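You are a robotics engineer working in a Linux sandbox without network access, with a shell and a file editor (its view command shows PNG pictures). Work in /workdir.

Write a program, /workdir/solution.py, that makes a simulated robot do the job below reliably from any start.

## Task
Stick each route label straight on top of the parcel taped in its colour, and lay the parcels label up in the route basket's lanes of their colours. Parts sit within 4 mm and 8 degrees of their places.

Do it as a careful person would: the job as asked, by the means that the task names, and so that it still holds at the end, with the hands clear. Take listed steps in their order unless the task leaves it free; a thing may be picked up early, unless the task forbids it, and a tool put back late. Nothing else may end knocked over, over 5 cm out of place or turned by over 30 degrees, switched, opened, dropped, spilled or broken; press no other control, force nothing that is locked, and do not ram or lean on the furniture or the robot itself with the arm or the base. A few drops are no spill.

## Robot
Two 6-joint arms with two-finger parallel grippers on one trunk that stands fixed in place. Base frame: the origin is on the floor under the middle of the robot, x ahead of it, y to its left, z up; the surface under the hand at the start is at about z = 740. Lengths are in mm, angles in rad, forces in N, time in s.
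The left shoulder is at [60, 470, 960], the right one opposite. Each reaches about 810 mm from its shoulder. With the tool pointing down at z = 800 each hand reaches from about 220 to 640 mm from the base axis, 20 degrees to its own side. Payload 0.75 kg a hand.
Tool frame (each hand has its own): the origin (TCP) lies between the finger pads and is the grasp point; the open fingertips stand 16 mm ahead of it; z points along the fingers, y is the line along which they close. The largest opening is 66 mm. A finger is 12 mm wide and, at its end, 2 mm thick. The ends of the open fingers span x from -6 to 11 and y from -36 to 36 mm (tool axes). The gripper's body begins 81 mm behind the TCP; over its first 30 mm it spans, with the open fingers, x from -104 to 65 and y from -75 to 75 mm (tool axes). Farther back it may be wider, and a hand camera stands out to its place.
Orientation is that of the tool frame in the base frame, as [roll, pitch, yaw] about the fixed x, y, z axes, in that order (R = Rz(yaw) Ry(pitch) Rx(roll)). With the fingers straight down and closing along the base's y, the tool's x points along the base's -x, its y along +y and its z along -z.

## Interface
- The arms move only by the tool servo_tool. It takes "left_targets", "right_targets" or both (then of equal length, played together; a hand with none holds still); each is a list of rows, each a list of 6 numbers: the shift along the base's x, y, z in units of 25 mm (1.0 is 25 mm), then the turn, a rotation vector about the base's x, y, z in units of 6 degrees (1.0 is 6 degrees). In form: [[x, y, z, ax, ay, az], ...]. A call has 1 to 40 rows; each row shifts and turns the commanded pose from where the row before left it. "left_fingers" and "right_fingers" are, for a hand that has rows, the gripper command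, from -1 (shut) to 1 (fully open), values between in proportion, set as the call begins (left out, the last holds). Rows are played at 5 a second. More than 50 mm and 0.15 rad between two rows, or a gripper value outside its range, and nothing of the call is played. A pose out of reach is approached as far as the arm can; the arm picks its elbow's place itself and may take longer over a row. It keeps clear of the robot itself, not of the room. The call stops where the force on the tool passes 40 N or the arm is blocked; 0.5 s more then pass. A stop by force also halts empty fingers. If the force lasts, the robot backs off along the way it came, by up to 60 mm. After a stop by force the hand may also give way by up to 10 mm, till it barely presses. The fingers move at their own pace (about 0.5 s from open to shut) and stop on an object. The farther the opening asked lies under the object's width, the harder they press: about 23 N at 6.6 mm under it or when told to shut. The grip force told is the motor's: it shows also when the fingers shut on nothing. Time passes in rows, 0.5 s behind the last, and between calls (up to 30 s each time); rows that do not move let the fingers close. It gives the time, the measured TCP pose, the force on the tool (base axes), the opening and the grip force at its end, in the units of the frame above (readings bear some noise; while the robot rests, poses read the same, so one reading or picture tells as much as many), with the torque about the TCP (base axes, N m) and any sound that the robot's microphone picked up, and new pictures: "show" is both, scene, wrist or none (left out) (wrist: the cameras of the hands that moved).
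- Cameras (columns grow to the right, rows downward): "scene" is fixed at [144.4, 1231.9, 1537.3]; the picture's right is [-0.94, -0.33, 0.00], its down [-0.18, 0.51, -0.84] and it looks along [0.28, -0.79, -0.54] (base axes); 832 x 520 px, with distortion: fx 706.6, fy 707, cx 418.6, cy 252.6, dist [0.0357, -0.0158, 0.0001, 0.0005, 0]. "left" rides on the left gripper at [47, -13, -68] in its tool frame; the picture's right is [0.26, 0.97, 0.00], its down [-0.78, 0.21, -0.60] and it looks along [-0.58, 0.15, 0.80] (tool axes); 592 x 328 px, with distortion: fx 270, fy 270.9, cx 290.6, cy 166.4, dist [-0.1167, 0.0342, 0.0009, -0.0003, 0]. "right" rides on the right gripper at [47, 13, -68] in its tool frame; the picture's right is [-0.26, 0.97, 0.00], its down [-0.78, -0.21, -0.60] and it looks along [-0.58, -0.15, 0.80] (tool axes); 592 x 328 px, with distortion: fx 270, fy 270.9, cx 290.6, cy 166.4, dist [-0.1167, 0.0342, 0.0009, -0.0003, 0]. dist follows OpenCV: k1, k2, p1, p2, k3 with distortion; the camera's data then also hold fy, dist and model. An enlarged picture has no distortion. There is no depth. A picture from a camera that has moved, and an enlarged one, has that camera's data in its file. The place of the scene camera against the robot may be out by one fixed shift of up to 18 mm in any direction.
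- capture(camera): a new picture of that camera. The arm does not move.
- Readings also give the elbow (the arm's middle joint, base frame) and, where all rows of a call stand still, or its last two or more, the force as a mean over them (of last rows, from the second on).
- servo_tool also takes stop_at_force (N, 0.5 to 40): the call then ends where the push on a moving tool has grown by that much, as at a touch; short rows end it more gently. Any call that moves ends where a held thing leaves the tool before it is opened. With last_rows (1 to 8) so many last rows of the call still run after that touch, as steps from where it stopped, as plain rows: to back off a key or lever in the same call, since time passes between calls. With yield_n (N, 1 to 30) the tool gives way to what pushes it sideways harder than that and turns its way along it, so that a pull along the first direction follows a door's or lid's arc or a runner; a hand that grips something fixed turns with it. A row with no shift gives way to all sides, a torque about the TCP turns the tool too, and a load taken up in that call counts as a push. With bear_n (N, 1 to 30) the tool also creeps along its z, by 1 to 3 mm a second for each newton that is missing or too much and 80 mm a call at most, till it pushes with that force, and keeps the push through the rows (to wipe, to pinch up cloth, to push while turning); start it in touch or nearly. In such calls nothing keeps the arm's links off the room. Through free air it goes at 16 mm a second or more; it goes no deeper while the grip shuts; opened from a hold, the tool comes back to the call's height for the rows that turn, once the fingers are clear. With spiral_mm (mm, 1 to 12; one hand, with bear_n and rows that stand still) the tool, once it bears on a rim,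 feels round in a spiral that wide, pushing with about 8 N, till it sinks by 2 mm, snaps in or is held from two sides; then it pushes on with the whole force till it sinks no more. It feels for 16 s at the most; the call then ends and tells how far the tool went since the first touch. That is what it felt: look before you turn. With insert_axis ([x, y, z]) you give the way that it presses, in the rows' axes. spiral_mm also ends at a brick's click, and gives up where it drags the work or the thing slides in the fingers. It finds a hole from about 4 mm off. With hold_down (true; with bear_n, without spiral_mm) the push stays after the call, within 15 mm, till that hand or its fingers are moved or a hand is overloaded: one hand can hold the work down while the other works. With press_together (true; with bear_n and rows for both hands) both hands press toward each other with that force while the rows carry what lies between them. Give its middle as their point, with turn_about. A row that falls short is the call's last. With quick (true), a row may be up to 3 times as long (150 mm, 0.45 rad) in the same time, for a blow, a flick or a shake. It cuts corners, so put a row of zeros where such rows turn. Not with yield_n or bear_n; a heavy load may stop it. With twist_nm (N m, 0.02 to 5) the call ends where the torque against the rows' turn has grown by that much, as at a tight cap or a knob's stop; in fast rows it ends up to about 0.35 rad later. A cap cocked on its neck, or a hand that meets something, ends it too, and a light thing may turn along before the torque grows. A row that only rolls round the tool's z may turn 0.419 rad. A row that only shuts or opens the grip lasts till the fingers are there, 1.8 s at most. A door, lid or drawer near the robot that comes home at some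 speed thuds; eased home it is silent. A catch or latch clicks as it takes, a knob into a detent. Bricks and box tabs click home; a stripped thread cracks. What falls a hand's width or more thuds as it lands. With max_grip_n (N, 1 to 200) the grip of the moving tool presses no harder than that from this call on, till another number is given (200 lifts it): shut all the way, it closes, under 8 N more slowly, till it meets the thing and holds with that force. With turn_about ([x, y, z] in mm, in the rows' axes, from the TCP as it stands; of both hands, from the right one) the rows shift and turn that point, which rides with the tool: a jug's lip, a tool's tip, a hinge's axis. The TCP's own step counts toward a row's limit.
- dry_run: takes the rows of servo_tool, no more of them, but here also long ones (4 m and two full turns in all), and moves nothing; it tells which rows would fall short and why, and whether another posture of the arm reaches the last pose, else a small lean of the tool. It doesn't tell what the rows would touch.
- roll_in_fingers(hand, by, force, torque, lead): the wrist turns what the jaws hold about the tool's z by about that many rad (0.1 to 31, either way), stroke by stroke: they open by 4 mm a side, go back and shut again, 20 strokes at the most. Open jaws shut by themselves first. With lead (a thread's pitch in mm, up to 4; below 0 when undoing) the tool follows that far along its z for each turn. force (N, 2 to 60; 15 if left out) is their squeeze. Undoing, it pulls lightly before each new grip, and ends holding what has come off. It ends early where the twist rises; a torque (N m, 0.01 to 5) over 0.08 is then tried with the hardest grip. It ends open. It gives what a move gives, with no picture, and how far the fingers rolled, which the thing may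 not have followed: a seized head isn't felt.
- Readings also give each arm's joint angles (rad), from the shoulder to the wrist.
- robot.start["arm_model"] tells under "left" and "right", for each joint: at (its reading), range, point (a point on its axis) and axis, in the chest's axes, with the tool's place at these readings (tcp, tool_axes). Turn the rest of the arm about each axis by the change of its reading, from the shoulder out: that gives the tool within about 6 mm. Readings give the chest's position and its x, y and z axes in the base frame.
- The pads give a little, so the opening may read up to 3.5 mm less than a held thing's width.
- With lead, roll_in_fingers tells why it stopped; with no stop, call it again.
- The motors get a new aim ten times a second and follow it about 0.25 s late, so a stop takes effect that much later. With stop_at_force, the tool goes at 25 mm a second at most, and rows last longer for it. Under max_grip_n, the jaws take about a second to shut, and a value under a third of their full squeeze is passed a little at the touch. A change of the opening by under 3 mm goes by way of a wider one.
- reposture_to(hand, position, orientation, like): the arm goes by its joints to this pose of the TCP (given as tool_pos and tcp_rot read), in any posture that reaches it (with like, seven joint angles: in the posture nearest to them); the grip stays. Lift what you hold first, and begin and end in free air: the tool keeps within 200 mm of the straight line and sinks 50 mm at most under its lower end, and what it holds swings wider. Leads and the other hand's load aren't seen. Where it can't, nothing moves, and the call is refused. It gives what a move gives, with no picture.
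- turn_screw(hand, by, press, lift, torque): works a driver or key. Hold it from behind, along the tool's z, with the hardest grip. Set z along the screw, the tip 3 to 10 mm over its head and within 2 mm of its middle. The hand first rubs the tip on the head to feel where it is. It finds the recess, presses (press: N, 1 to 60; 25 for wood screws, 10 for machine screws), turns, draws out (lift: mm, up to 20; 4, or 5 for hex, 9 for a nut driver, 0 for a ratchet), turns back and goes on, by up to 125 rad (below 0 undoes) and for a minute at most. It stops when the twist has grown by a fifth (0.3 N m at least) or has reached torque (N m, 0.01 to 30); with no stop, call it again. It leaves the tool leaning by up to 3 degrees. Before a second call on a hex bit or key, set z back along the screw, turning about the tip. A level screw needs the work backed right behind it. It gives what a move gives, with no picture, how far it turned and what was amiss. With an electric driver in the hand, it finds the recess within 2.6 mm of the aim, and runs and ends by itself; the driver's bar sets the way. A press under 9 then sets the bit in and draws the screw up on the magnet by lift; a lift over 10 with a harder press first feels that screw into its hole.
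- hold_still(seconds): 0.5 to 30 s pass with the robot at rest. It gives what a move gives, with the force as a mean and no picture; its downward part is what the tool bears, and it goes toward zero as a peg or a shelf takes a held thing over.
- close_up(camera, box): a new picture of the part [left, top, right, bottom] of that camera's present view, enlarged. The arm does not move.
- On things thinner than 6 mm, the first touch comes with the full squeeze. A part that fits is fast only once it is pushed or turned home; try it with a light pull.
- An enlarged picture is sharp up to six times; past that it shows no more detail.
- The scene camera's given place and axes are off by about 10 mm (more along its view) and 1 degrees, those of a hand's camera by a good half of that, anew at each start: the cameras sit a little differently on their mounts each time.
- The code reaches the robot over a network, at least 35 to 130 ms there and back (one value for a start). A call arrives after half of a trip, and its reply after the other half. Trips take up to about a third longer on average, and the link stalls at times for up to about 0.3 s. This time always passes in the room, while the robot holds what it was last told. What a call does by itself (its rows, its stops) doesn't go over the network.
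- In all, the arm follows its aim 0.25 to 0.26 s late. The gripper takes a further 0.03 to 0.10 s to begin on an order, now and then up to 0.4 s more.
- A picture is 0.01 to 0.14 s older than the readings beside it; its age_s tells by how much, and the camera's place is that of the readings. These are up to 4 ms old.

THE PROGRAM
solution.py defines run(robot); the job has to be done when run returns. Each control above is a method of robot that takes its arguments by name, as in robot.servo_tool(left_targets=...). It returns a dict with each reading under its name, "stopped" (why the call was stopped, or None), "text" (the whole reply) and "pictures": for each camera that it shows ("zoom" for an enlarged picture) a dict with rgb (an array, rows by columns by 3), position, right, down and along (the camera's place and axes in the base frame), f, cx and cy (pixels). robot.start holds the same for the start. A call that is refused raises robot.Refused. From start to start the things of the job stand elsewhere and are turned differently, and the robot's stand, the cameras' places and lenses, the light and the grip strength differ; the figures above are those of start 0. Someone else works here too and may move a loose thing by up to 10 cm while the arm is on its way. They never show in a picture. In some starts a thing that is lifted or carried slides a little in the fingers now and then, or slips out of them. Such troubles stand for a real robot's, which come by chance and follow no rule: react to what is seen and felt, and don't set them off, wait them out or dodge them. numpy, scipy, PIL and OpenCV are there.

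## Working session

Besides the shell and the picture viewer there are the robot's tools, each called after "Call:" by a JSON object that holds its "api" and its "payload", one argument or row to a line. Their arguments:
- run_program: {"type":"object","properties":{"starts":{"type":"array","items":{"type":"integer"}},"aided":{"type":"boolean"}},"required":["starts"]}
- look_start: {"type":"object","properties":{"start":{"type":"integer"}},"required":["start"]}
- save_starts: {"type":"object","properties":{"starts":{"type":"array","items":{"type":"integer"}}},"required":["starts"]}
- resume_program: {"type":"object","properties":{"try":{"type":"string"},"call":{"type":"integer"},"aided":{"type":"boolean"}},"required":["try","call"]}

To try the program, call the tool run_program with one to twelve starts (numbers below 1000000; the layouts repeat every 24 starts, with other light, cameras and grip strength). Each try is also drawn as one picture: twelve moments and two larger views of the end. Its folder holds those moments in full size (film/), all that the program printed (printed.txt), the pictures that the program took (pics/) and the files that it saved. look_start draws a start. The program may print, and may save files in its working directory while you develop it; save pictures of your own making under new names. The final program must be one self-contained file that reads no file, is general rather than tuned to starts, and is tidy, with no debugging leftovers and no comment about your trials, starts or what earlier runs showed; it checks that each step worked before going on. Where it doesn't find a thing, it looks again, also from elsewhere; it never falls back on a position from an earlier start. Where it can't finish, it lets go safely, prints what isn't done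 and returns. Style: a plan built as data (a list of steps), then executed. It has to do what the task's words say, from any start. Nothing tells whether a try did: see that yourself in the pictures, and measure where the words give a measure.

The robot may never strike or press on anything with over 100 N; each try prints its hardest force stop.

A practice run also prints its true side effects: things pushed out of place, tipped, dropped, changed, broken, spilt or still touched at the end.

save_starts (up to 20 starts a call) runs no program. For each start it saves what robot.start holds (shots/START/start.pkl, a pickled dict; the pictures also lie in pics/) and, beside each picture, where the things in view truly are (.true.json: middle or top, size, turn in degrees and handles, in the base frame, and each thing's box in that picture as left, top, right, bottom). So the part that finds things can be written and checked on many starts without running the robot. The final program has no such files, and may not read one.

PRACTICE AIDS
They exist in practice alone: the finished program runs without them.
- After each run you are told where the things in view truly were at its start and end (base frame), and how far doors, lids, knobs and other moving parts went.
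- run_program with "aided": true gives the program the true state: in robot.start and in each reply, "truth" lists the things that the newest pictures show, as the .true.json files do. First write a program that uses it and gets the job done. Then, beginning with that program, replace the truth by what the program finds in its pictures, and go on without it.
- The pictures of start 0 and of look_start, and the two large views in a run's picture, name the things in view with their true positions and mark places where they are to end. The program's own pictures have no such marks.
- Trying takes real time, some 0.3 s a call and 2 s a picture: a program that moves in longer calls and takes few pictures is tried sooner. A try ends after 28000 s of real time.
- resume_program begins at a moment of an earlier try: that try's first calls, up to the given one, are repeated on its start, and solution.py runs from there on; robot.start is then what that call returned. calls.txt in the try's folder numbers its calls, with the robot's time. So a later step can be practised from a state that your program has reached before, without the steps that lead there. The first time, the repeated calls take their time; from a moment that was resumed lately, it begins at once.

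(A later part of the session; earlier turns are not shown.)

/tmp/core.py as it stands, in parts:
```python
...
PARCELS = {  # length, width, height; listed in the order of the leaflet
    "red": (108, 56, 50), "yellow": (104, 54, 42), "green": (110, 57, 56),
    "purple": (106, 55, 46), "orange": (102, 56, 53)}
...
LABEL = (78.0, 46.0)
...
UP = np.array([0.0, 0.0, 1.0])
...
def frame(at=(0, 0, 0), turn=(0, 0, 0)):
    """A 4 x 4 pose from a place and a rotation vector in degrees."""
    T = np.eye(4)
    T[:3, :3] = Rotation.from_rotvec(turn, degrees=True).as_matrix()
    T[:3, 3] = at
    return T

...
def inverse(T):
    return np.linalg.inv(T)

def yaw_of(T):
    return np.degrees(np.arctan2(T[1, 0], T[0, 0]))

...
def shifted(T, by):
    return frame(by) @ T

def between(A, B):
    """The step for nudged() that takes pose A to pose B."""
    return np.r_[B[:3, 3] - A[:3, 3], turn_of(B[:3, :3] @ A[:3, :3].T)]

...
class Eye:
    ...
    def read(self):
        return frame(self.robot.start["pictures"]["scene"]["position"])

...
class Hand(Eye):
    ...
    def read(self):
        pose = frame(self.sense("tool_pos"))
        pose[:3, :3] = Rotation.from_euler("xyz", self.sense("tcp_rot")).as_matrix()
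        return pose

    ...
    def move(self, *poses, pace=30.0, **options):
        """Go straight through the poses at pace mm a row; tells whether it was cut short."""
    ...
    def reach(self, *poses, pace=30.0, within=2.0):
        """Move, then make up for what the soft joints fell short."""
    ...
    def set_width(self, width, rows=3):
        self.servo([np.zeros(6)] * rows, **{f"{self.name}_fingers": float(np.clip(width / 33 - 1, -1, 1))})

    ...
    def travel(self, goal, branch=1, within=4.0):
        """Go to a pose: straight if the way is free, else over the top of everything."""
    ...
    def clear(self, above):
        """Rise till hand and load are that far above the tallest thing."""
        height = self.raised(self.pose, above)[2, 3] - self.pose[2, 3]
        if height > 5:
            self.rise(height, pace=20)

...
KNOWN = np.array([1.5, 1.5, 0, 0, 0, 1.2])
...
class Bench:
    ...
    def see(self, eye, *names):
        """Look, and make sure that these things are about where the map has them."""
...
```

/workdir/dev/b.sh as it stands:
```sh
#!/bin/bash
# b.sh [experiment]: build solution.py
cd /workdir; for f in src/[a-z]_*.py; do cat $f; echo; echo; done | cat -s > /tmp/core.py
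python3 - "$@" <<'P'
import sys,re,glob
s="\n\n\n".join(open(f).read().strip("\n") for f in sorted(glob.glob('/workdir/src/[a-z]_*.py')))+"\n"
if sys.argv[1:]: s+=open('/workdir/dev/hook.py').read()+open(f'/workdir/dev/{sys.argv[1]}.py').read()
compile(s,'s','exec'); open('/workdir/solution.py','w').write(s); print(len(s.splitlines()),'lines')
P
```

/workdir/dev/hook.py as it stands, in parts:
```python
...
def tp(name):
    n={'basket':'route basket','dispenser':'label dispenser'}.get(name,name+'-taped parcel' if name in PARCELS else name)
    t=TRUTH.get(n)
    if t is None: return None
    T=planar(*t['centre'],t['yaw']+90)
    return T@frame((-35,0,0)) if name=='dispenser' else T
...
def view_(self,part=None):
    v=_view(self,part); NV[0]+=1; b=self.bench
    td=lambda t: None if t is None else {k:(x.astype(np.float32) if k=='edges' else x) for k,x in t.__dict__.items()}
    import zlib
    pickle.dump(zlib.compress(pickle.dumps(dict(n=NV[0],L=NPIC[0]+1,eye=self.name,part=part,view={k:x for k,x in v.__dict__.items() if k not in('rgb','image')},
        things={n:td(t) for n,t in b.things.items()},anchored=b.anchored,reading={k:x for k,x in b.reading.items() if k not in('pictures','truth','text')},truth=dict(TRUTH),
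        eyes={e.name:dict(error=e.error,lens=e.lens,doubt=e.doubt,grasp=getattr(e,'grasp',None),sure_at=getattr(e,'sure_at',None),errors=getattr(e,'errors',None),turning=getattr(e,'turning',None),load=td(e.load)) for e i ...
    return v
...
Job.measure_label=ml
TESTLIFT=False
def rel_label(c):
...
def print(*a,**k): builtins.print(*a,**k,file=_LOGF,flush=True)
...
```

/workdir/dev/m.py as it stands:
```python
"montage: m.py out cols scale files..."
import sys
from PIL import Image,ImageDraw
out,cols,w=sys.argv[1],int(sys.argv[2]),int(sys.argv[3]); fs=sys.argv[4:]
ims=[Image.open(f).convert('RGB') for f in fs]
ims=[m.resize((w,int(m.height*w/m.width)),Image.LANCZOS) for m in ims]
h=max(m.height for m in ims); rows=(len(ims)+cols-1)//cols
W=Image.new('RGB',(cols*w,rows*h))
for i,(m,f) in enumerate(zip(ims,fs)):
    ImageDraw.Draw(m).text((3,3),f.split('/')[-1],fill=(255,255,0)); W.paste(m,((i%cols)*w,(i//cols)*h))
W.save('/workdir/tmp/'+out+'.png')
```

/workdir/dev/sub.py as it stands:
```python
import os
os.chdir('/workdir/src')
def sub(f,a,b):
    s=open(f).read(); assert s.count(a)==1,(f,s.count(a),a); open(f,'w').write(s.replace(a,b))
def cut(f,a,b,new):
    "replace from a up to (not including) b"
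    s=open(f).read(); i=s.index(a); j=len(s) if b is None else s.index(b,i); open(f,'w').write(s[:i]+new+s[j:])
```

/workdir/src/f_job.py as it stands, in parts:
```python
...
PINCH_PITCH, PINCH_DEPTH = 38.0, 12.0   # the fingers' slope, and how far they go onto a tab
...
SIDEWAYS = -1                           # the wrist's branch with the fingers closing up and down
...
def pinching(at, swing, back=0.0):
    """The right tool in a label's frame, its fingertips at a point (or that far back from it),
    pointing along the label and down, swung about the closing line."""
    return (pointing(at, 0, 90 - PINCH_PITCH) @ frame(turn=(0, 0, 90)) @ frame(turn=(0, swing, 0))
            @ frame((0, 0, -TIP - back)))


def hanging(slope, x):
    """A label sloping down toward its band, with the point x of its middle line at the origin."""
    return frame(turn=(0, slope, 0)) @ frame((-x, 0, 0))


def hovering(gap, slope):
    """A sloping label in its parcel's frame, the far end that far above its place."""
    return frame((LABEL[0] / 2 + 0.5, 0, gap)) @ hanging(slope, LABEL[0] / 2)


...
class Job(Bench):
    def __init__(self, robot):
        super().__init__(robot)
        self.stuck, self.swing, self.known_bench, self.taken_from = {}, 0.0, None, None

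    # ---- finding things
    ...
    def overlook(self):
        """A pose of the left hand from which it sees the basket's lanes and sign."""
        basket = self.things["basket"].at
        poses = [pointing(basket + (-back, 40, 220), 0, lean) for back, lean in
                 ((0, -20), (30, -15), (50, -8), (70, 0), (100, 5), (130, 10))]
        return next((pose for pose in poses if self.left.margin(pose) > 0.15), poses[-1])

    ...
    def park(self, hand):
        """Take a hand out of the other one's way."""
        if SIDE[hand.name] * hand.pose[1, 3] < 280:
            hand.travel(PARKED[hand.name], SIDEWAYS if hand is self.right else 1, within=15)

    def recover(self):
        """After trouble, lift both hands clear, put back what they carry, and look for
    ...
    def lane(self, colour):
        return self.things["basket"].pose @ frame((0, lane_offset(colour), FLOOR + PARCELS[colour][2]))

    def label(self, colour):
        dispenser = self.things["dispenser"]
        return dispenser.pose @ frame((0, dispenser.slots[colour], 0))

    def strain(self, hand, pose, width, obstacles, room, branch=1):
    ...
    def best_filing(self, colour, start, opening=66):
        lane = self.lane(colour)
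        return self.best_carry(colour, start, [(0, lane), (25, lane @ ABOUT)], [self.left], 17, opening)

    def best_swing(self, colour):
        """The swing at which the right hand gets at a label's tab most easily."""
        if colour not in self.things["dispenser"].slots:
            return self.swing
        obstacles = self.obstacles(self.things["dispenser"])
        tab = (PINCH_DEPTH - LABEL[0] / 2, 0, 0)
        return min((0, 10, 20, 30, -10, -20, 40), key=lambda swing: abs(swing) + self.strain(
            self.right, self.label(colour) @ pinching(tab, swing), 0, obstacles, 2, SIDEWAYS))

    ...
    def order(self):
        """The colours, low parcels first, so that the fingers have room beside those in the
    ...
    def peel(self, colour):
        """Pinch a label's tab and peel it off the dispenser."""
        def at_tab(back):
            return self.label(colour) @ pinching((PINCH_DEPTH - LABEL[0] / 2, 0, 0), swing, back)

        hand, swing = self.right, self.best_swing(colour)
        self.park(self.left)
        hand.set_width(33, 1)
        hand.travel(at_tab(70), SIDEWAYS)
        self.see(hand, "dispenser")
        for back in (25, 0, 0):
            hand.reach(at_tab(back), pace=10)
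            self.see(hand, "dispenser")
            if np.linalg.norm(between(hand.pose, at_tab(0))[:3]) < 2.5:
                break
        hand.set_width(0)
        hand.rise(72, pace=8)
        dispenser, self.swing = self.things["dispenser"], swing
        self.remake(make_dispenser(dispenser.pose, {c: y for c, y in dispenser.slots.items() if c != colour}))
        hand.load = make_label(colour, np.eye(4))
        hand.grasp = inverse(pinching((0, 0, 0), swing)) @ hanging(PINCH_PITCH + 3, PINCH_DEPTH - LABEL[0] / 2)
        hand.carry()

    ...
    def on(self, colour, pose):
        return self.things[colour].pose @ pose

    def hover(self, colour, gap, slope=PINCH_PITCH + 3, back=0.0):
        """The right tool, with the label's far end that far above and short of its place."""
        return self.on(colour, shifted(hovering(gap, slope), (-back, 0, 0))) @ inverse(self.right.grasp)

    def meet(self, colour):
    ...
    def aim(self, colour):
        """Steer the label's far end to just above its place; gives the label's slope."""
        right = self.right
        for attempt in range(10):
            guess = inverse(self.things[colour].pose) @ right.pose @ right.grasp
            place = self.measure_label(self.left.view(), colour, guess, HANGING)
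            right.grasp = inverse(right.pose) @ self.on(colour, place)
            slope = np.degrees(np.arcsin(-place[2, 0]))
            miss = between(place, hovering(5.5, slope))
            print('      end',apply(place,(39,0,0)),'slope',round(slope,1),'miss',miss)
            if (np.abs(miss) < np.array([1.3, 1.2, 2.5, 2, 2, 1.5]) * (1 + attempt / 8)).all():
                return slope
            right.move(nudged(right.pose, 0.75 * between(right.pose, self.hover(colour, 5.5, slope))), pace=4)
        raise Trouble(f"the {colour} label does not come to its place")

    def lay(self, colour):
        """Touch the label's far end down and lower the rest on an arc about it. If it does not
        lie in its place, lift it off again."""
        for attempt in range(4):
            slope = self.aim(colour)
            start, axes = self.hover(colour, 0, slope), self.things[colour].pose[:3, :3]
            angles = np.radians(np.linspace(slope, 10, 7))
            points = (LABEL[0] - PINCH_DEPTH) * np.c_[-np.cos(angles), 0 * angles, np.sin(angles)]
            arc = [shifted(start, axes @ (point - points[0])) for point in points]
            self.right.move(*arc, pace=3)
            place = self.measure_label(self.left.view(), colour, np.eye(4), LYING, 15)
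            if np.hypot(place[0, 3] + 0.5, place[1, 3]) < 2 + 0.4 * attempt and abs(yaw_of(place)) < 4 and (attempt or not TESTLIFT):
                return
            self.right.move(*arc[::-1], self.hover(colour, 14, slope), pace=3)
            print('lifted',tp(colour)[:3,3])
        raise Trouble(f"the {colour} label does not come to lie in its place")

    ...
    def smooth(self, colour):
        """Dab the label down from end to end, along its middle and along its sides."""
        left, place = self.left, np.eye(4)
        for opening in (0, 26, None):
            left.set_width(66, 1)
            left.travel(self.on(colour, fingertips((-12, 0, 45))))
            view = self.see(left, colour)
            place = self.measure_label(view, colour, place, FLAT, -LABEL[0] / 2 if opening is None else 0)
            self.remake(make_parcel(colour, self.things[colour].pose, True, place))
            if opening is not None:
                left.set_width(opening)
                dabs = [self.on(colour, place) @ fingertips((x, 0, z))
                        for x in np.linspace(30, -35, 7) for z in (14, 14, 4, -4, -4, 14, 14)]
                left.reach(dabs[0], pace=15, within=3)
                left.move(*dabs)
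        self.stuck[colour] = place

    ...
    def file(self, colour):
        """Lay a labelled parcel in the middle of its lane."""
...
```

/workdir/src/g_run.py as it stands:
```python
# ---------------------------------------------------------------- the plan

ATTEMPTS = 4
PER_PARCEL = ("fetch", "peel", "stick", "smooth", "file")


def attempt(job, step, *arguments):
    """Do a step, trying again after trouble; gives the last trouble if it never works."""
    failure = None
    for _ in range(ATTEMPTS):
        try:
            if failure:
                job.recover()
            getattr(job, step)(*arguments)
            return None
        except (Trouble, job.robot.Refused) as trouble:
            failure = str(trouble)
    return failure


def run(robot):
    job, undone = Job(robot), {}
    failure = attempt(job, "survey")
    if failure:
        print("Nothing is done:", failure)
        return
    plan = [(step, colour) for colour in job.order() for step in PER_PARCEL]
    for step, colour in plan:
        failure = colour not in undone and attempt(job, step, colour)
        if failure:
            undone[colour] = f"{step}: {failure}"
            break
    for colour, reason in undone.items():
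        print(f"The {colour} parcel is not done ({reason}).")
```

Call:
{"api": "resume_program", "payload": {
  "try": "024_start3",
  "call": 54,
  "aided": true
}}

```text
start 3: the program ran to its end; ended at 168 s after 49 calls; force stops 0; side effects: none; picture: runs/025_start3/film.png
truly, at the start (base frame, mm): route basket middle [527.0, 320.0, 787.0], turned -82.0 degrees; red-taped parcel middle [344.0, 17.0, 765.0], turned -123.0 degrees; red route label middle [469.0, -34.0, 815.0], turned -87.0 degrees; yellow-taped parcel middle [336.0, 549.0, 761.0], turned 6.0 degrees; yellow route label middle [477.0, -217.0, 815.0], turned -87.0 degrees; green-taped parcel middle [367.0, -155.0, 768.0], turned -17.0 degrees; green route label middle [466.0, 27.0, 815.0], turned -87.0 degrees; purple-taped parcel middle [361.0, 333.0, 763.0], turned -168.0 degrees; purple route label middle [474.0, -156.0, 815.0], turned -87.0 degrees; orange-taped parcel middle [353.0, 196.0, 766.0], turned -150.0 degrees; orange route label middle [472.0, -95.0, 815.0], turned -87.0 degrees; label dispenser middle [507.0, -94.0, 777.0], turned -87.0 degrees
truly, at the end (base frame, mm): route basket middle [527.0, 320.0, 787.0], turned -82.0 degrees; red-taped parcel middle [339.0, 41.0, 765.0], turned 118.0 degrees; red route label middle [341.0, 40.0, 790.0], turned -62.0 degrees; yellow-taped parcel middle [336.0, 549.0, 761.0], turned 6.0 degrees; yellow route label middle [477.0, -217.0, 815.0], turned -88.0 degrees; green-taped parcel middle [367.0, -155.0, 768.0], turned -17.0 degrees; green route label middle [467.0, 27.0, 815.0], turned -88.0 degrees; purple-taped parcel middle [361.0, 333.0, 763.0], turned -168.0 degrees; purple route label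 middle [475.0, -156.0, 815.0], turned -88.0 degrees; orange-taped parcel middle [353.0, 196.0, 766.0], turned -150.0 degrees; orange route label middle [472.0, -95.0, 815.0], turned -88.0 degrees; label dispenser middle [507.0, -93.0, 777.0], turned -88.0 degrees; track roller middle [525.0, -535.0, 762.0], turned 90.0 degrees; track roller middle [525.0, -578.0, 762.0], turned 90.0 degrees; brake roller middle [525.0, -615.0, 762.0], turned 90.0 degrees; roller rest middle [525.0, -618.0, 746.0], turned -90.0 degrees
truly, parts that move: brown folding box inner wall turns from 90 (shut) to 0 (open) degrees: -0 at the start, -0 to -0 on the way, -0 at the end; brown folding box left front ear turns from 90 (shut) to 0 (open) degrees: -0 at the start, -0 to -0 on the way, -0 at the end; brown folding box wall top turns from 90 (shut) to 0 (open) degrees: -0 at the start, -0 to -0 on the way, -0 at the end
```

```bash
cd /workdir/runs; d=$(ls -d 0* | tail -1); echo $d; cut -c1-150 $d/log.txt; cd $d;  python3 ../../dev/m.py a 3 560 L003_left.jpg $(ls L*label.jpg | head -8)
```

```text
025_start3
== stick red t 89.8 c 55 wall 78
 L1 c57 right missed [] err [-8.7  9.2  5.1 -0.2 -2.   4.4] red:108/116~0.92 dis:43/57~0.64
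 L2 c60 left missed [] err [-4.   0.8 -0.8  1.9  0.7 -0. ] red:68/70~0.97 ora:34/34~1.00
 L3 c62 left missed [] err [-4.3  0.4 -0.7  1.9  0.4 -0.2] red:75/78~0.95 ora:22/23~0.94
 L4 c64   label on parcel [10.8 -0.4] -1.0 m55/65 p31/35 true [10.3  0.  35.   0. ]
      end [39.9 -0.9 10.9] slope 41.7 miss [-0.4  0.4 -5.4  0.4 -0.   0.7]
 L5 c66   label on parcel [9.4 0.4] -0.1 m57/66 p35/36 true [ 9.4  0.5 30.   0. ]
      end [38.2  0.3  6.1] slope 42.3 miss [ 1.3 -0.4 -0.6  0.8 -0.  -0.6]
 L6 c68   label on parcel [ 0.3 -1.2] 0.2 m46/46 p49/50 true [ 2.6 -1.5  9.   0. ]
lifted [341.  43. 765.]
 L7 c70   label on parcel [11.2 -0.1] -0.4 m54/65 p33/33 true [10.3  0.2 34.  -0. ]
      end [40.4 -0.3 10.5] slope 41.4 miss [-0.9  0.1 -5.  -0.4  0.   0.8]
 L8 c72   label on parcel [8.4 0.2] 0.2 m55/64 p34/35 true [ 7.2  0.7 30.   1. ]
      end [37.   0.4  5.9] slope 42.8 miss [ 2.5 -0.2 -0.4  0.2  0.  -0.4]
 L9 c74   label on parcel [9.4 1.3] 0.5 m57/65 p33/34 true [ 8.5  1.1 30.   1. ]
      end [38.2  1.6  6.7] slope 42.3 miss [ 1.3 -1.3 -1.2  0.   0.  -0.5]
 L10 c76   label on parcel [ 0.6 -1.4] -0.0 m46/46 p47/49 true [ 3.5 -1.9  9.  -0. ]
== smooth red t 131.6 c 85 wall 123
 L11 c88 left missed [] err [-1.3 -0.3 -0.6  2.4  0.5 -0.2] bas:27/39~0.69 red:56/56~1.00 dis:21/32~0.64
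   label on parcel [ 1.5 -1.3] -0.1 m54/54 p56/56 true [ 0.4 -1.4 -0.  -0. ]
 L12 c95 left missed [] err [-0.8 -0.1 -1.8  2.5  0.2  0. ] bas:26/39~0.67 red:138/138~1.00 dis:21/33~0.58
   label on parcel [ 1.6 -1.3] -0.1 m54/54 p138/138 true [ 0.4 -1.4 -0.  -0. ]
 L13 c103 left missed [] err [-1.  -0.4 -1.7  2.4  0.1  0.1] bas:32/40~0.64 red:137/137~1.00 dis:21/33~0.58
   label on parcel [ 1.6 -1.3] -0.1 m82/82 p137/137 true [ 1.3 -1.8 -0.  -0. ]
[ 1.3 -1.8 -0.  -0. ]
```

View /workdir/tmp/a.png

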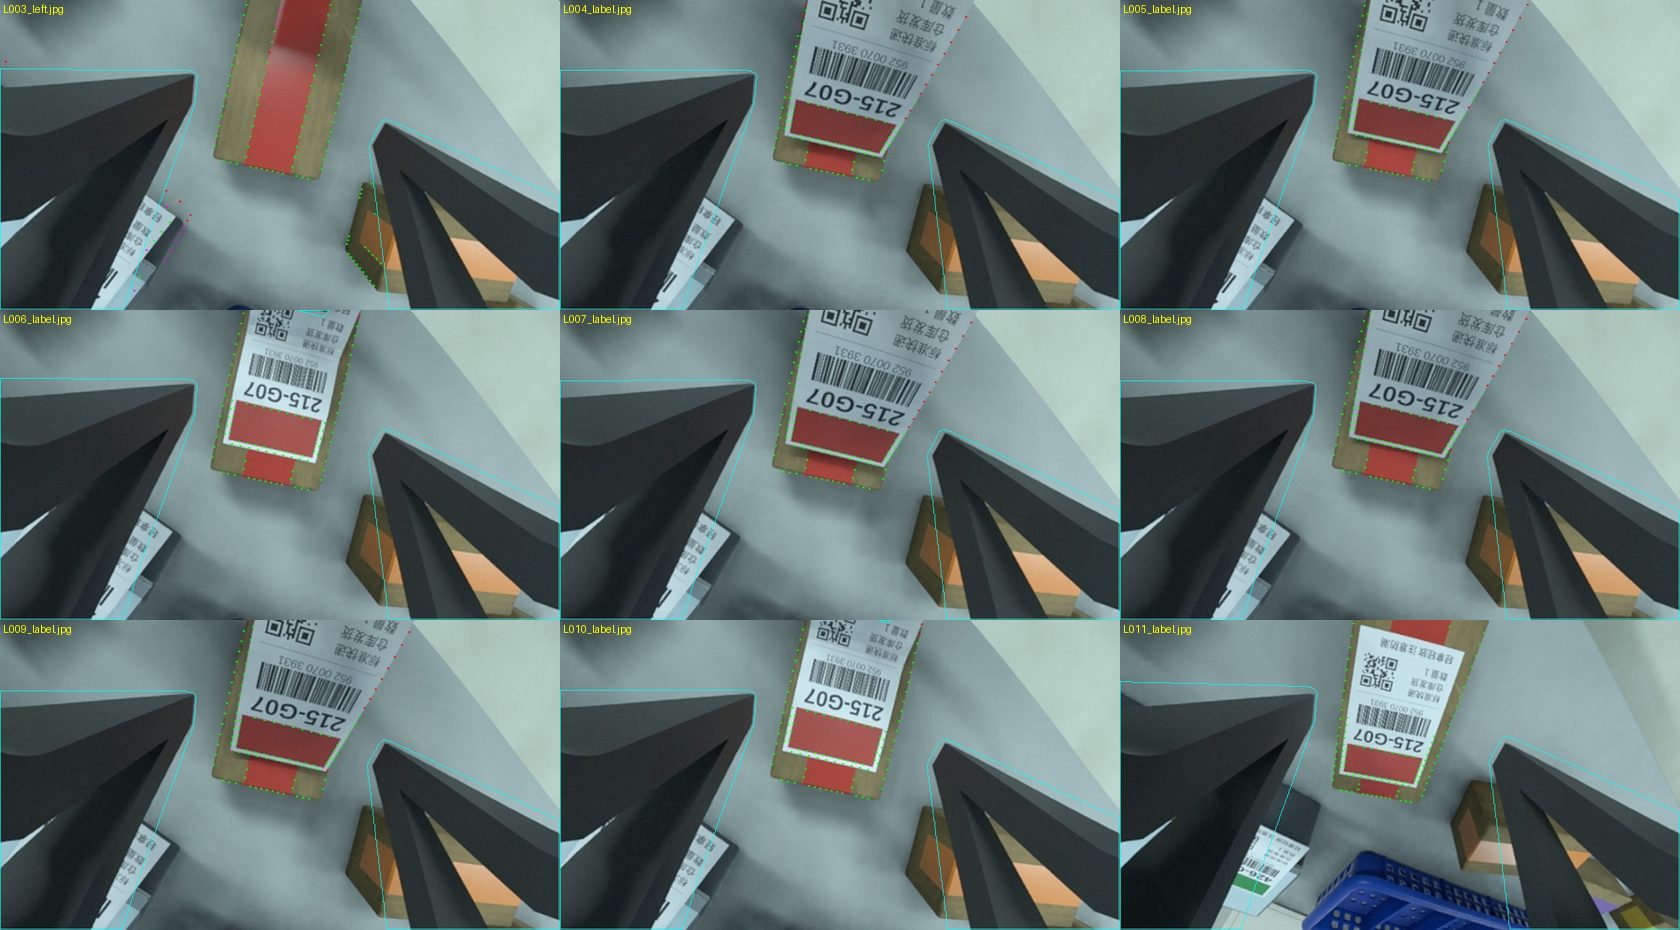

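```bash
cd /workdir; python3 - <<'P'
exec(open('dev/sub.py').read())
sub('f_job.py','''        return self.on(colour, shifted(hovering(gap, slope), (-back, 0, 0))) @ inverse(self.right.grasp)
''','''        label = shifted(hovering(gap, slope), -self.drift - (back, 0, 0))
        return self.on(colour, label) @ inverse(self.right.grasp)
''')
sub('f_job.py','miss = between(place, hovering(5.5, slope))','miss = between(shifted(place, self.drift), hovering(5.5, slope))')
sub('f_job.py','''            if np.hypot(place[0, 3] + 0.5, place[1, 3]) < 2 + 0.4 * attempt and abs(yaw_of(place)) < 4 and (attempt or not TESTLIFT):
                return
            self.right.move(*arc[::-1], self.hover(colour, 14, slope), pace=3)
            print('lifted',tp(colour)[:3,3])
''','''            miss = np.array([place[0, 3] + 0.8, place[1, 3], 0])
            self.drift = np.clip(self.drift + 0.5 * miss, -4, 4)
            if np.linalg.norm(miss) < 2 + 0.4 * attempt and abs(yaw_of(place)) < 4:
                return
            self.right.move(*arc[::-1], shifted(start, UP * 14), pace=3)
''')
sub('f_job.py','''        self.stuck, self.swing, self.known_bench, self.taken_from = {}, 0.0, None, None
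''','''        self.known_bench = None     # an outline that is sure to lie within the bench
        self.taken_from = None      # where the parcel in the hand stood
        self.swing = 0.0            # how the right hand holds its label
        self.drift = np.zeros(3)    # how far labels land from where they are aimed
        self.stuck = {}             # how each label lies on its parcel
''')
sub('f_job.py','(14, 14, 4, -4, -4, 14, 14)','(14, 14, 4, -5.5, -5.5, 14, 14)')
open('f_job.py','a').write('''
    def inspect(self, colour):
        """Look at a filed parcel once more, and set it right if it has shifted."""
        grasp, goal = self.best_filing(colour, self.lane(colour), PARCELS[colour][1] + 6)[2:]
        self.left.travel(self.overlook() if grasp is None else shifted(goal @ grasp, UP * 75))
        self.things[colour].doubt = 2 * KNOWN
        self.see(self.left, "basket", colour)
        self.file(colour)

    # ---- leaving off

    def let_go(self):
        """Put back whatever the hands hold."""
        self.recover()
        if self.right.load:
            slot = self.things["dispenser"].pose @ frame((0, self.slot, 0))
            self.park(self.left)
            self.right.travel(shifted(slot @ at_tab(self.swing), UP * 72), SIDEWAYS)
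            self.right.move(slot @ at_tab(self.swing), pace=6)
            self.right.load = None
            self.right.set_width(20)
            self.right.move(slot @ at_tab(self.swing, 50), pace=6)

    def retire(self):
        for hand in self.hands:
            hand.clear(100)
''')
sub('f_job.py','''        def at_tab(back):
            return self.label(colour) @ pinching((PINCH_DEPTH - LABEL[0] / 2, 0, 0), swing, back)

''','')
s=open('f_job.py').read()
s=s.replace('hand.travel(at_tab(70), SIDEWAYS)','hand.travel(self.label(colour) @ at_tab(swing, 70), SIDEWAYS)').replace('hand.reach(at_tab(back), pace=10)','hand.reach(self.label(colour) @ at_tab(swing, back), pace=10)').replace('between(hand.pose, at_tab(0))','between(hand.pose, self.label(colour) @ at_tab(swing))')
s=s.replace('''        tab = (PINCH_DEPTH - LABEL[0] / 2, 0, 0)
''','').replace('self.label(colour) @ pinching(tab, swing)','self.label(colour) @ at_tab(swing)')
s=s.replace('''def hanging(slope, x):''','''def at_tab(swing, back=0.0):
    return pinching((PINCH_DEPTH - LABEL[0] / 2, 0, 0), swing, back)


def hanging(slope, x):''')
s=s.replace('''        dispenser, self.swing = self.things["dispenser"], swing
''','''        dispenser = self.things["dispenser"]
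        self.swing, self.slot = swing, dispenser.slots[colour]
''').replace('''        self.swing = 0.0            # how the right hand holds its label
''','''        self.swing = self.slot = 0  # how the right hand holds its label, and where it lay
''')
open('f_job.py','w').write(s)
cut('g_run.py','def run(robot):',None,'''def run(robot):
    job, undone = Job(robot), {}
    failure = attempt(job, "survey")
    if failure:
        print("Nothing is done:", failure)
        return
    colours = job.order()
    plan = [(step, colour) for colour in colours for step in PER_PARCEL]
    plan += [("inspect", colour) for colour in colours]
    for step, colour in plan:
        failure = colour not in undone and attempt(job, step, colour)
        if failure:
            undone[colour] = f"{step}: {failure}"
            attempt(job, "let_go")
            if STOP_EARLY: break
    attempt(job, "retire")
    for colour, reason in undone.items():
        print(f"The {colour} parcel is not done ({reason}).")
''')
sub('../dev/hook.py',"'missing','taken_from')","'missing','taken_from','drift','slot')")
sub('../dev/hook.py',"TESTLIFT=False","STOP_EARLY=True")
P
dev/b.sh x5
```

```text
1647 lines
```

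Call:
{"api": "run_program", "payload": {
  "starts": [0,1,2,5],
  "aided": true
}}

```text
start 0: the program ran to its end; ended at 411 s after 243 calls; force stops 0; side effects: yellow label is still touched; picture: runs/026_start0/film.png
truly, at the start (base frame, mm): route basket middle [578.0, 290.0, 787.0], turned -79.0 degrees; red-taped parcel middle [313.0, 69.0, 765.0], turned 88.0 degrees; red route label middle [560.0, -49.0, 815.0], turned -102.0 degrees; yellow-taped parcel middle [311.0, 530.0, 761.0], turned 43.0 degrees; yellow route label middle [522.0, -228.0, 815.0], turned -102.0 degrees; green-taped parcel middle [366.0, -174.0, 768.0], turned -104.0 degrees; green route label middle [573.0, 11.0, 815.0], turned -102.0 degrees; purple-taped parcel middle [341.0, 264.0, 763.0], turned 124.0 degrees; purple route label middle [535.0, -168.0, 815.0], turned -102.0 degrees; orange-taped parcel middle [344.0, 396.0, 766.0], turned -75.0 degrees; orange route label middle [548.0, -108.0, 815.0], turned -102.0 degrees; label dispenser middle [582.0, -115.0, 777.0], turned -102.0 degrees
truly, at the end (base frame, mm): route basket middle [578.0, 290.0, 787.0], turned -79.0 degrees; red-taped parcel middle [313.0, 69.0, 765.0], turned 88.0 degrees; red route label middle [560.0, -49.0, 815.0], turned -102.0 degrees; yellow-taped parcel middle [324.0, -28.0, 900.0], turned -47.0 degrees; yellow route label middle [329.0, -28.0, 946.0], turned -47.0 degrees; green-taped parcel middle [366.0, -174.0, 768.0], turned -104.0 degrees; green route label middle [573.0, 11.0, 815.0], turned -102.0 degrees; purple-taped parcel middle [341.0, 264.0, 763.0], turned 124.0 degrees; purple route label middle [535.0, -168.0, 815.0], turned -102.0 degrees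; orange-taped parcel middle [344.0, 396.0, 766.0], turned -75.0 degrees; orange route label middle [548.0, -108.0, 815.0], turned -102.0 degrees; hand cream box middle [355.0, 680.0, 753.0], turned -5.0 degrees; label dispenser middle [582.0, -116.0, 777.0], turned -102.0 degrees; plaster box middle [505.0, 680.0, 751.0], turned 5.0 degrees
truly, parts that move: brown folding box inner wall turns from 90 (shut) to 0 (open) degrees: -0 at the start, -0 to -0 on the way, -0 at the end
survey () L0: the left camera does not make out its fingers
stick ('yellow',) L31: the yellow label is not to be seen at its parcel
recover () L40: not found: yellow
recover () L49: not found: yellow
recover () L58: not found: yellow
wall 713 red yel L4,-3,0 gre pur ora

start 1: the program ran to its end; ended at 20 s after 27 calls; force stops 0; side effects: none; picture: runs/026_start1/film.png
truly, at the start (base frame, mm): route basket middle [527.0, 318.0, 787.0], turned -96.0 degrees; red-taped parcel middle [314.0, 186.0, 765.0], turned -110.0 degrees; red route label middle [491.0, -69.0, 815.0], turned -82.0 degrees; yellow-taped parcel middle [323.0, 559.0, 761.0], turned -48.0 degrees; yellow route label middle [518.0, -250.0, 815.0], turned -82.0 degrees; green-taped parcel middle [367.0, 1.0, 768.0], turned -130.0 degrees; green route label middle [483.0, -8.0, 815.0], turned -82.0 degrees; purple-taped parcel middle [320.0, 295.0, 763.0], turned -70.0 degrees; purple route label middle [509.0, -189.0, 815.0], turned -82.0 degrees; orange-taped parcel middle [316.0, 402.0, 766.0], turned -70.0 degrees; orange route label middle [500.0, -129.0, 815.0], turned -82.0 degrees; label dispenser middle [535.0, -124.0, 777.0], turned -82.0 degrees; leaflet middle [788.0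, 239.0, 873.0], turned -86.0 degrees
truly, at the end (base frame, mm): route basket middle [527.0, 318.0, 787.0], turned -96.0 degrees; red-taped parcel middle [314.0, 186.0, 765.0], turned -110.0 degrees; red route label middle [491.0, -69.0, 815.0], turned -82.0 degrees; yellow-taped parcel middle [323.0, 559.0, 761.0], turned -48.0 degrees; yellow route label middle [518.0, -250.0, 815.0], turned -82.0 degrees; green-taped parcel middle [367.0, 1.0, 768.0], turned -130.0 degrees; green route label middle [483.0, -8.0, 815.0], turned -82.0 degrees; purple-taped parcel middle [320.0, 295.0, 763.0], turned -70.0 degrees; purple route label middle [509.0, -189.0, 815.0], turned -82.0 degrees; orange-taped parcel middle [316.0, 402.0, 766.0], turned -70.0 degrees; orange route label middle [500.0, -129.0, 815.0], turned -82.0 degrees; label dispenser middle [535.0, -124.0, 777.0], turned -82.0 degrees; leaflet middle [788.0, 239.0, 873.0], turned -86.0 degrees; hand cream box middle [355.0, 680.0, 753.0], turned -5.0 degrees; plaster box middle [505.0, 680.0, 751.0], turned 5.0 degrees
survey () L0: the left camera does not make out its fingers
survey () L1: the left camera does not make out its fingers
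survey () L2: the left camera does not make out its fingers
survey () L3: the left camera does not make out its fingers
wall 20 red yel gre pur ora

start 2: the program ran to its end; ended at 274 s after 182 calls; force stops 0; side effects: yellow label is still touched; picture: runs/026_start2/film.png
truly, at the start (base frame, mm): route basket middle [561.0, 411.0, 787.0], turned 99.0 degrees; red-taped parcel middle [320.0, 277.0, 765.0], turned -62.0 degrees; red route label middle [520.0, -29.0, 815.0], turned -97.0 degrees; yellow-taped parcel middle [350.0, 611.0, 761.0], turned -23.0 degrees; yellow route label middle [499.0, -211.0, 815.0], turned -97.0 degrees; green-taped parcel middle [358.0, 72.0, 768.0], turned 112.0 degrees; green route label middle [527.0, 32.0, 815.0], turned -97.0 degrees; purple-taped parcel middle [542.0, 134.0, 763.0], turned -83.0 degrees; purple route label middle [506.0, -150.0, 815.0], turned -97.0 degrees; orange-taped parcel middle [375.0, 434.0, 766.0], turned 85.0 degrees; orange route label middle [513.0, -90.0, 815.0], turned -97.0 degrees; track roller middle [525.0, -657.0, 762.0], turned 90.0 degrees; track roller middle [525.0, -614.0, 762.0], turned 90.0 degrees; brake roller middle [525.0, -565.0, 762.0], turned 90.0 degrees; roller rest middle [525.0, -568.0, 746.0], turned -90.0 degrees; track roller middle [525.0, -528.0, 762.0], turned 90.0 degrees
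truly, at the end (base frame, mm): route basket middle [561.0, 411.0, 787.0], turned 99.0 degrees; red-taped parcel middle [320.0, 277.0, 765.0], turned -62.0 degrees; red route label middle [520.0, -29.0, 815.0], turned -97.0 degrees; yellow-taped parcel middle [388.0, 182.0, 761.0], turned -45.0 degrees; yellow route label middle [341.0, -299.0, 967.0], turned -98.0 degrees; green-taped parcel middle [342.0, 62.0, 768.0], turned 117.0 degrees; green route label middle [527.0, 32.0, 815.0], turned -97.0 degrees; purple-taped parcel middle [542.0, 134.0, 763.0], turned -83.0 degrees; purple route label middle [506.0, -150.0, 815.0], turned -97.0 degrees; orange-taped parcel middle [375.0, 434.0, 766.0], turned 85.0 degrees; orange route label middle [513.0, -90.0, 815.0], turned -97.0 degrees; label dispenser middle [548.0, -94.0, 777.0], turned -97.0 degrees; track roller middle [525.0, -485.0, 762.0], turned 90.0 degrees; track roller middle [525.0, -528.0, 762.0], turned 90.0 degrees; brake roller middle [525.0, -565.0, 762.0], turned 90.0 degrees; roller rest middle [525.0, -568.0, 746.0], turned -90.0 degrees
truly, parts that move: brown folding box inner wall turns from 90 (shut) to 0 (open) degrees: -0 at the start, -0 to -0 on the way, -0 at the end; brown folding box left front ear turns from 90 (shut) to 0 (open) degrees: -0 at the start, -0 to -0 on the way, -0 at the end; brown folding box wall top turns from 90 (shut) to 0 (open) degrees: -0 at the start, -0 to -0 on the way, -0 at the end
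survey () L11: a place is out of the right hand's reach
stick ('yellow',) L37: the yellow has been moved
smooth ('yellow',) L51: the yellow label is not to be seen at its parcel
smooth ('yellow',) L53: the yellow label is not to be seen at its parcel
smooth ('yellow',) L55: the yellow label is not to be seen at its parcel
wall 413 red yel gre pur ora

start 5: the program ran to its end; ended at 382 s after 269 calls; force stops 0; side effects: none; picture: runs/026_start5/film.png
truly, at the start (base frame, mm): route basket middle [611.0, 295.0, 787.0], turned -93.0 degrees; red-taped parcel middle [413.0, 140.0, 765.0], turned -81.0 degrees; red route label middle [444.0, -126.0, 815.0], turned -69.0 degrees; yellow-taped parcel middle [355.0, 507.0, 761.0], turned 163.0 degrees; yellow route label middle [511.0, -296.0, 815.0], turned -69.0 degrees; green-taped parcel middle [323.0, -21.0, 768.0], turned 13.0 degrees; green route label middle [422.0, -69.0, 815.0], turned -69.0 degrees; purple-taped parcel middle [435.0, 376.0, 763.0], turned 76.0 degrees; purple route label middle [489.0, -240.0, 815.0], turned -69.0 degrees; orange-taped parcel middle [377.0, 236.0, 766.0], turned -97.0 degrees; orange route label middle [466.0, -183.0, 815.0], turned -69.0 degrees; label dispenser middle [499.0, -170.0, 777.0], turned -69.0 degrees
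truly, at the end (base frame, mm): route basket middle [611.0, 295.0, 787.0], turned -93.0 degrees; red-taped parcel middle [620.0, 442.0, 769.0], turned -93.0 degrees; red route label middle [621.0, 442.0, 794.0], turned -93.0 degrees; yellow-taped parcel middle [339.0, 118.0, 761.0], turned 120.0 degrees; yellow route label middle [511.0, -296.0, 815.0], turned -69.0 degrees; green-taped parcel middle [323.0, -21.0, 768.0], turned 13.0 degrees; green route label middle [422.0, -69.0, 815.0], turned -69.0 degrees; purple-taped parcel middle [435.0, 376.0, 763.0], turned 76.0 degrees; purple route label middle [489.0, -240.0, 815.0], turned -69.0 degrees; orange-taped parcel middle [377.0, 236.0, 766.0], turned -97.0 degrees; orange route label middle [467.0, -183.0, 815.0], turned -69.0 degrees; label dispenser middle [499.0, -170.0, 777.0], turned -69.0 degrees; track roller middle [575.0, -585.0, 762.0], turned 90.0 degrees; track roller middle [575.0, -628.0, 762.0], turned 90.0 degrees; hand cream box middle [405.0, 630.0, 753.0], turned -5.0 degrees; brake roller middle [575.0, -665.0, 762.0], turned 90.0 degrees
truly, parts that move: brown folding box inner wall turns from 90 (shut) to 0 (open) degrees: -0 at the start, -0 to -0 on the way, -0 at the end; brown folding box wall top turns from 90 (shut) to 0 (open) degrees: -0 at the start, -0 to -0 on the way, -0 at the end; brown folding box front wall turns from 90 (shut) to 0 (open) degrees: -0 at the start, -0 to -0 on the way, -0 at the end; brown folding box right front ear turns from 90 (shut) to 0 (open) degrees: -0 at the start, -0 to -0 on the way, -0 at the end; brown folding box left front ear turns from 90 (shut) to 0 (open) degrees: -0 at the start, -0 to -0 on the way, -0 at the end
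peel ('red',) L14: the right camera does not see the dispenser where it was
peel ('yellow',) L57: the right camera does not see the dispenser where it was
peel ('yellow',) L60: the right camera does not see the dispenser where it was
peel ('yellow',) L70: the right camera does not see the dispenser where it was
peel ('yellow',) L73: the right camera does not see the dispenser where it was
wall 556 red L1,0,-0 P1,-1,0 yel gre pur ora
```

```bash
cd /workdir; ls; ls dev src; wc -l src/*.py; cat dev/b.sh; cat src/a_geom.py
```

```text
dev
pics
runs
shots
solution.py
src
start0
tmp
dev:
_r.py
b.sh
dbg.py
e1.py
e2.py
e3.py
e4.py
e5.py
e6.py
hook.py
kin.py
lib0.py
m.py
res.py
rp.py
sub.py
t1.py
t10.py
t11.py
t12.py
t13.py
t14.py
t15.py
t16.py
t17.py
t2.py
t3.py
t4.py
t5.py
t6.py
t7.py
t8.py
t9.py
x1.py
x2.py
x3.py
x4.py
x5.py

src:
a_geom.py
b_vision.py
c_models.py
d_find.py
e_hands.py
f_job.py
g_run.py
  137 src/a_geom.py
  286 src/b_vision.py
  164 src/c_models.py
   60 src/d_find.py
  372 src/e_hands.py
  473 src/f_job.py
   38 src/g_run.py
 1530 total
#!/bin/bash
# b.sh [experiment]: build solution.py
cd /workdir; for f in src/[a-z]_*.py; do cat $f; echo; echo; done | cat -s > /tmp/core.py
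python3 - "$@" <<'P'
import sys,re,glob
s="\n\n\n".join(open(f).read().strip("\n") for f in sorted(glob.glob('/workdir/src/[a-z]_*.py')))+"\n"
if sys.argv[1:]: s+=open('/workdir/dev/hook.py').read()+open(f'/workdir/dev/{sys.argv[1]}.py').read()
compile(s,'s','exec'); open('/workdir/solution.py','w').write(s); print(len(s.splitlines()),'lines')
P
import copy
import functools
import itertools

import cv2
import numpy as np
from scipy.optimize import linear_sum_assignment
from scipy.spatial.distance import cdist
from scipy.spatial.transform import Rotation

# ---------------------------------------------------------------- the things of the job (mm)

TABLE = 740.0
PARCELS = {  # length, width, height; listed in the order of the leaflet
    "red": (108, 56, 50), "yellow": (104, 54, 42), "green": (110, 57, 56),
    "purple": (106, 55, 46), "orange": (102, 56, 53)}
TAPE_WIDTH = 24.0
LABEL = (78.0, 46.0)
BAND = (18.8, 37.0, 21.0)   # a label's colour band: from x, to x, half width
LINER = 75.4                # height of the labels on their dispenser
LABEL_PITCH = 61.0
LANE_PITCH = 74.0
RIM, SIGN, FLOOR = 44.0, 94.0, 4.0   # heights of the basket's rim, sign and floor
PAINT = {
    "red": (205, 45, 40), "yellow": (225, 190, 35), "green": (40, 135, 65),
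    "purple": (115, 55, 165), "orange": (230, 118, 35), "card": (145, 112, 66),
    "blue": (22, 38, 140), "white": (225, 228, 232), "liner": (172, 200, 220),
    "dark": (48, 52, 57), "table": (145, 148, 152)}
HUES = {  # hue and its tolerance (degrees), colourfulness against the bench's grey, purity in shade
    "red": (0, 6, 0.5, 0.8), "orange": (12, 6, 0.7, 0.88), "yellow": (33, 10, 1.1, 0.93),
    "green": (128, 14, 0.22, 0.7), "purple": (268, 20, 0.3, 0.7), "blue": (235, 10, 0.1, 0.9)}

# ---------------------------------------------------------------- geometry

UP = np.array([0.0, 0.0, 1.0])
SIDE = {"left": 1, "right": -1}
TIP = 16.0   # from the TCP to the fingertips


def unit(v):
    v = np.asarray(v, float)
    return v / np.maximum(np.linalg.norm(v, axis=-1, keepdims=True), 1e-9)


def frame(at=(0, 0, 0), turn=(0, 0, 0)):
    """A 4 x 4 pose from a place and a rotation vector in degrees."""
    T = np.eye(4)
    T[:3, :3] = Rotation.from_rotvec(turn, degrees=True).as_matrix()
    T[:3, 3] = at
    return T


def planar(x, y, z, yaw):
    return frame((x, y, z), (0, 0, yaw))


def apply(T, points):
    return np.asarray(points, float) @ T[:3, :3].T + T[:3, 3]


def inverse(T):
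    return np.linalg.inv(T)


def yaw_of(T):
    return np.degrees(np.arctan2(T[1, 0], T[0, 0]))


def wrap(angle, period=360.0):
    return (angle + period / 2) % period - period / 2


def turn_of(R):
    return Rotation.from_matrix(R[:3, :3]).as_rotvec(degrees=True)


def nudged(T, step, pivot=None):
    """T turned by step[3:] (degrees, base axes) about the pivot and shifted by step[:3]."""
    pivot = T[:3, 3] if pivot is None else pivot
    return frame(pivot + step[:3], step[3:]) @ frame(-pivot) @ T


def shifted(T, by):
    return frame(by) @ T


def between(A, B):
    """The step for nudged() that takes pose A to pose B."""
    return np.r_[B[:3, 3] - A[:3, 3], turn_of(B[:3, :3] @ A[:3, :3].T)]


def apart(A, B):
    """How far two poses lie apart, in mm or in fifths of a degree."""
    step = between(A, B)
    return max(np.linalg.norm(step[:3]), 5 * np.linalg.norm(step[3:]))


def pointing(at, heading, lean=0.0):
    """The tool with its fingers down, tipped by lean toward heading, closing across it."""
    return planar(*at, heading) @ frame(turn=(0, -lean, 0)) @ frame(turn=(0, 180, 0))


def joints_for(hand, T, branch):
    """The joint angles for a tool pose and how far they stay from their limits (rad).
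    branch is the sign of the wrist's bend."""
    side = -SIDE[hand]
    wrist = T[:3, 3] - 200 * T[:3, 2] - (60, 470 * SIDE[hand], 960)
    upper, fore, offset = np.hypot(59.5, 300), 300.0, np.arctan2(59.5, 300)
    bend = (wrist @ wrist - upper ** 2 - fore ** 2) / (2 * upper * fore)
    if abs(bend) >= 1:
        return None, 1 - abs(bend) - 0.2
    bend, waist = np.arccos(bend), np.arctan2(wrist[1], wrist[0])
    shoulder = (np.arctan2(np.hypot(*wrist[:2]), wrist[2]) - offset
                - np.arctan2(fore * np.sin(bend), upper + fore * np.cos(bend)))
    M = Rotation.from_euler("ZY", (waist, shoulder + bend + offset)).as_matrix().T @ T[:3, :3]
    roll = np.arctan2(branch * M[1, 2], branch * M[0, 2])
    pitch = branch * np.arccos(np.clip(M[2, 2], -1, 1))
    spin = np.arctan2(branch * M[2, 1], -branch * M[2, 0])
    q = np.array([side * waist, shoulder, 0, bend + offset, side * roll, pitch, side * spin])
    return q, min(1.22 - shoulder, bend - 0.2, 3.1 - q[3], 3.05 - abs(roll), 3.05 - abs(spin),
                  2.19 - pitch, pitch + 1.83, abs(pitch) - 0.1)


def pose_for(hand, joints):
    """The tool pose at these joint angles."""
    waist, shoulder, _, elbow, roll, pitch, spin = np.degrees(joints)
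    side = -SIDE[hand]
    return (planar(60, 470 * SIDE[hand], 960, side * waist) @ frame(turn=(0, shoulder, 0))
            @ frame((59.5, 0, 300), (0, elbow, 0)) @ planar(0, 0, 300, side * roll)
            @ frame(turn=(0, pitch, 0)) @ planar(0, 0, 200, side * spin))


def box(x, y, z):
    """A solid from three (low, high) pairs."""
    return np.array([x, y, z], float).T
```

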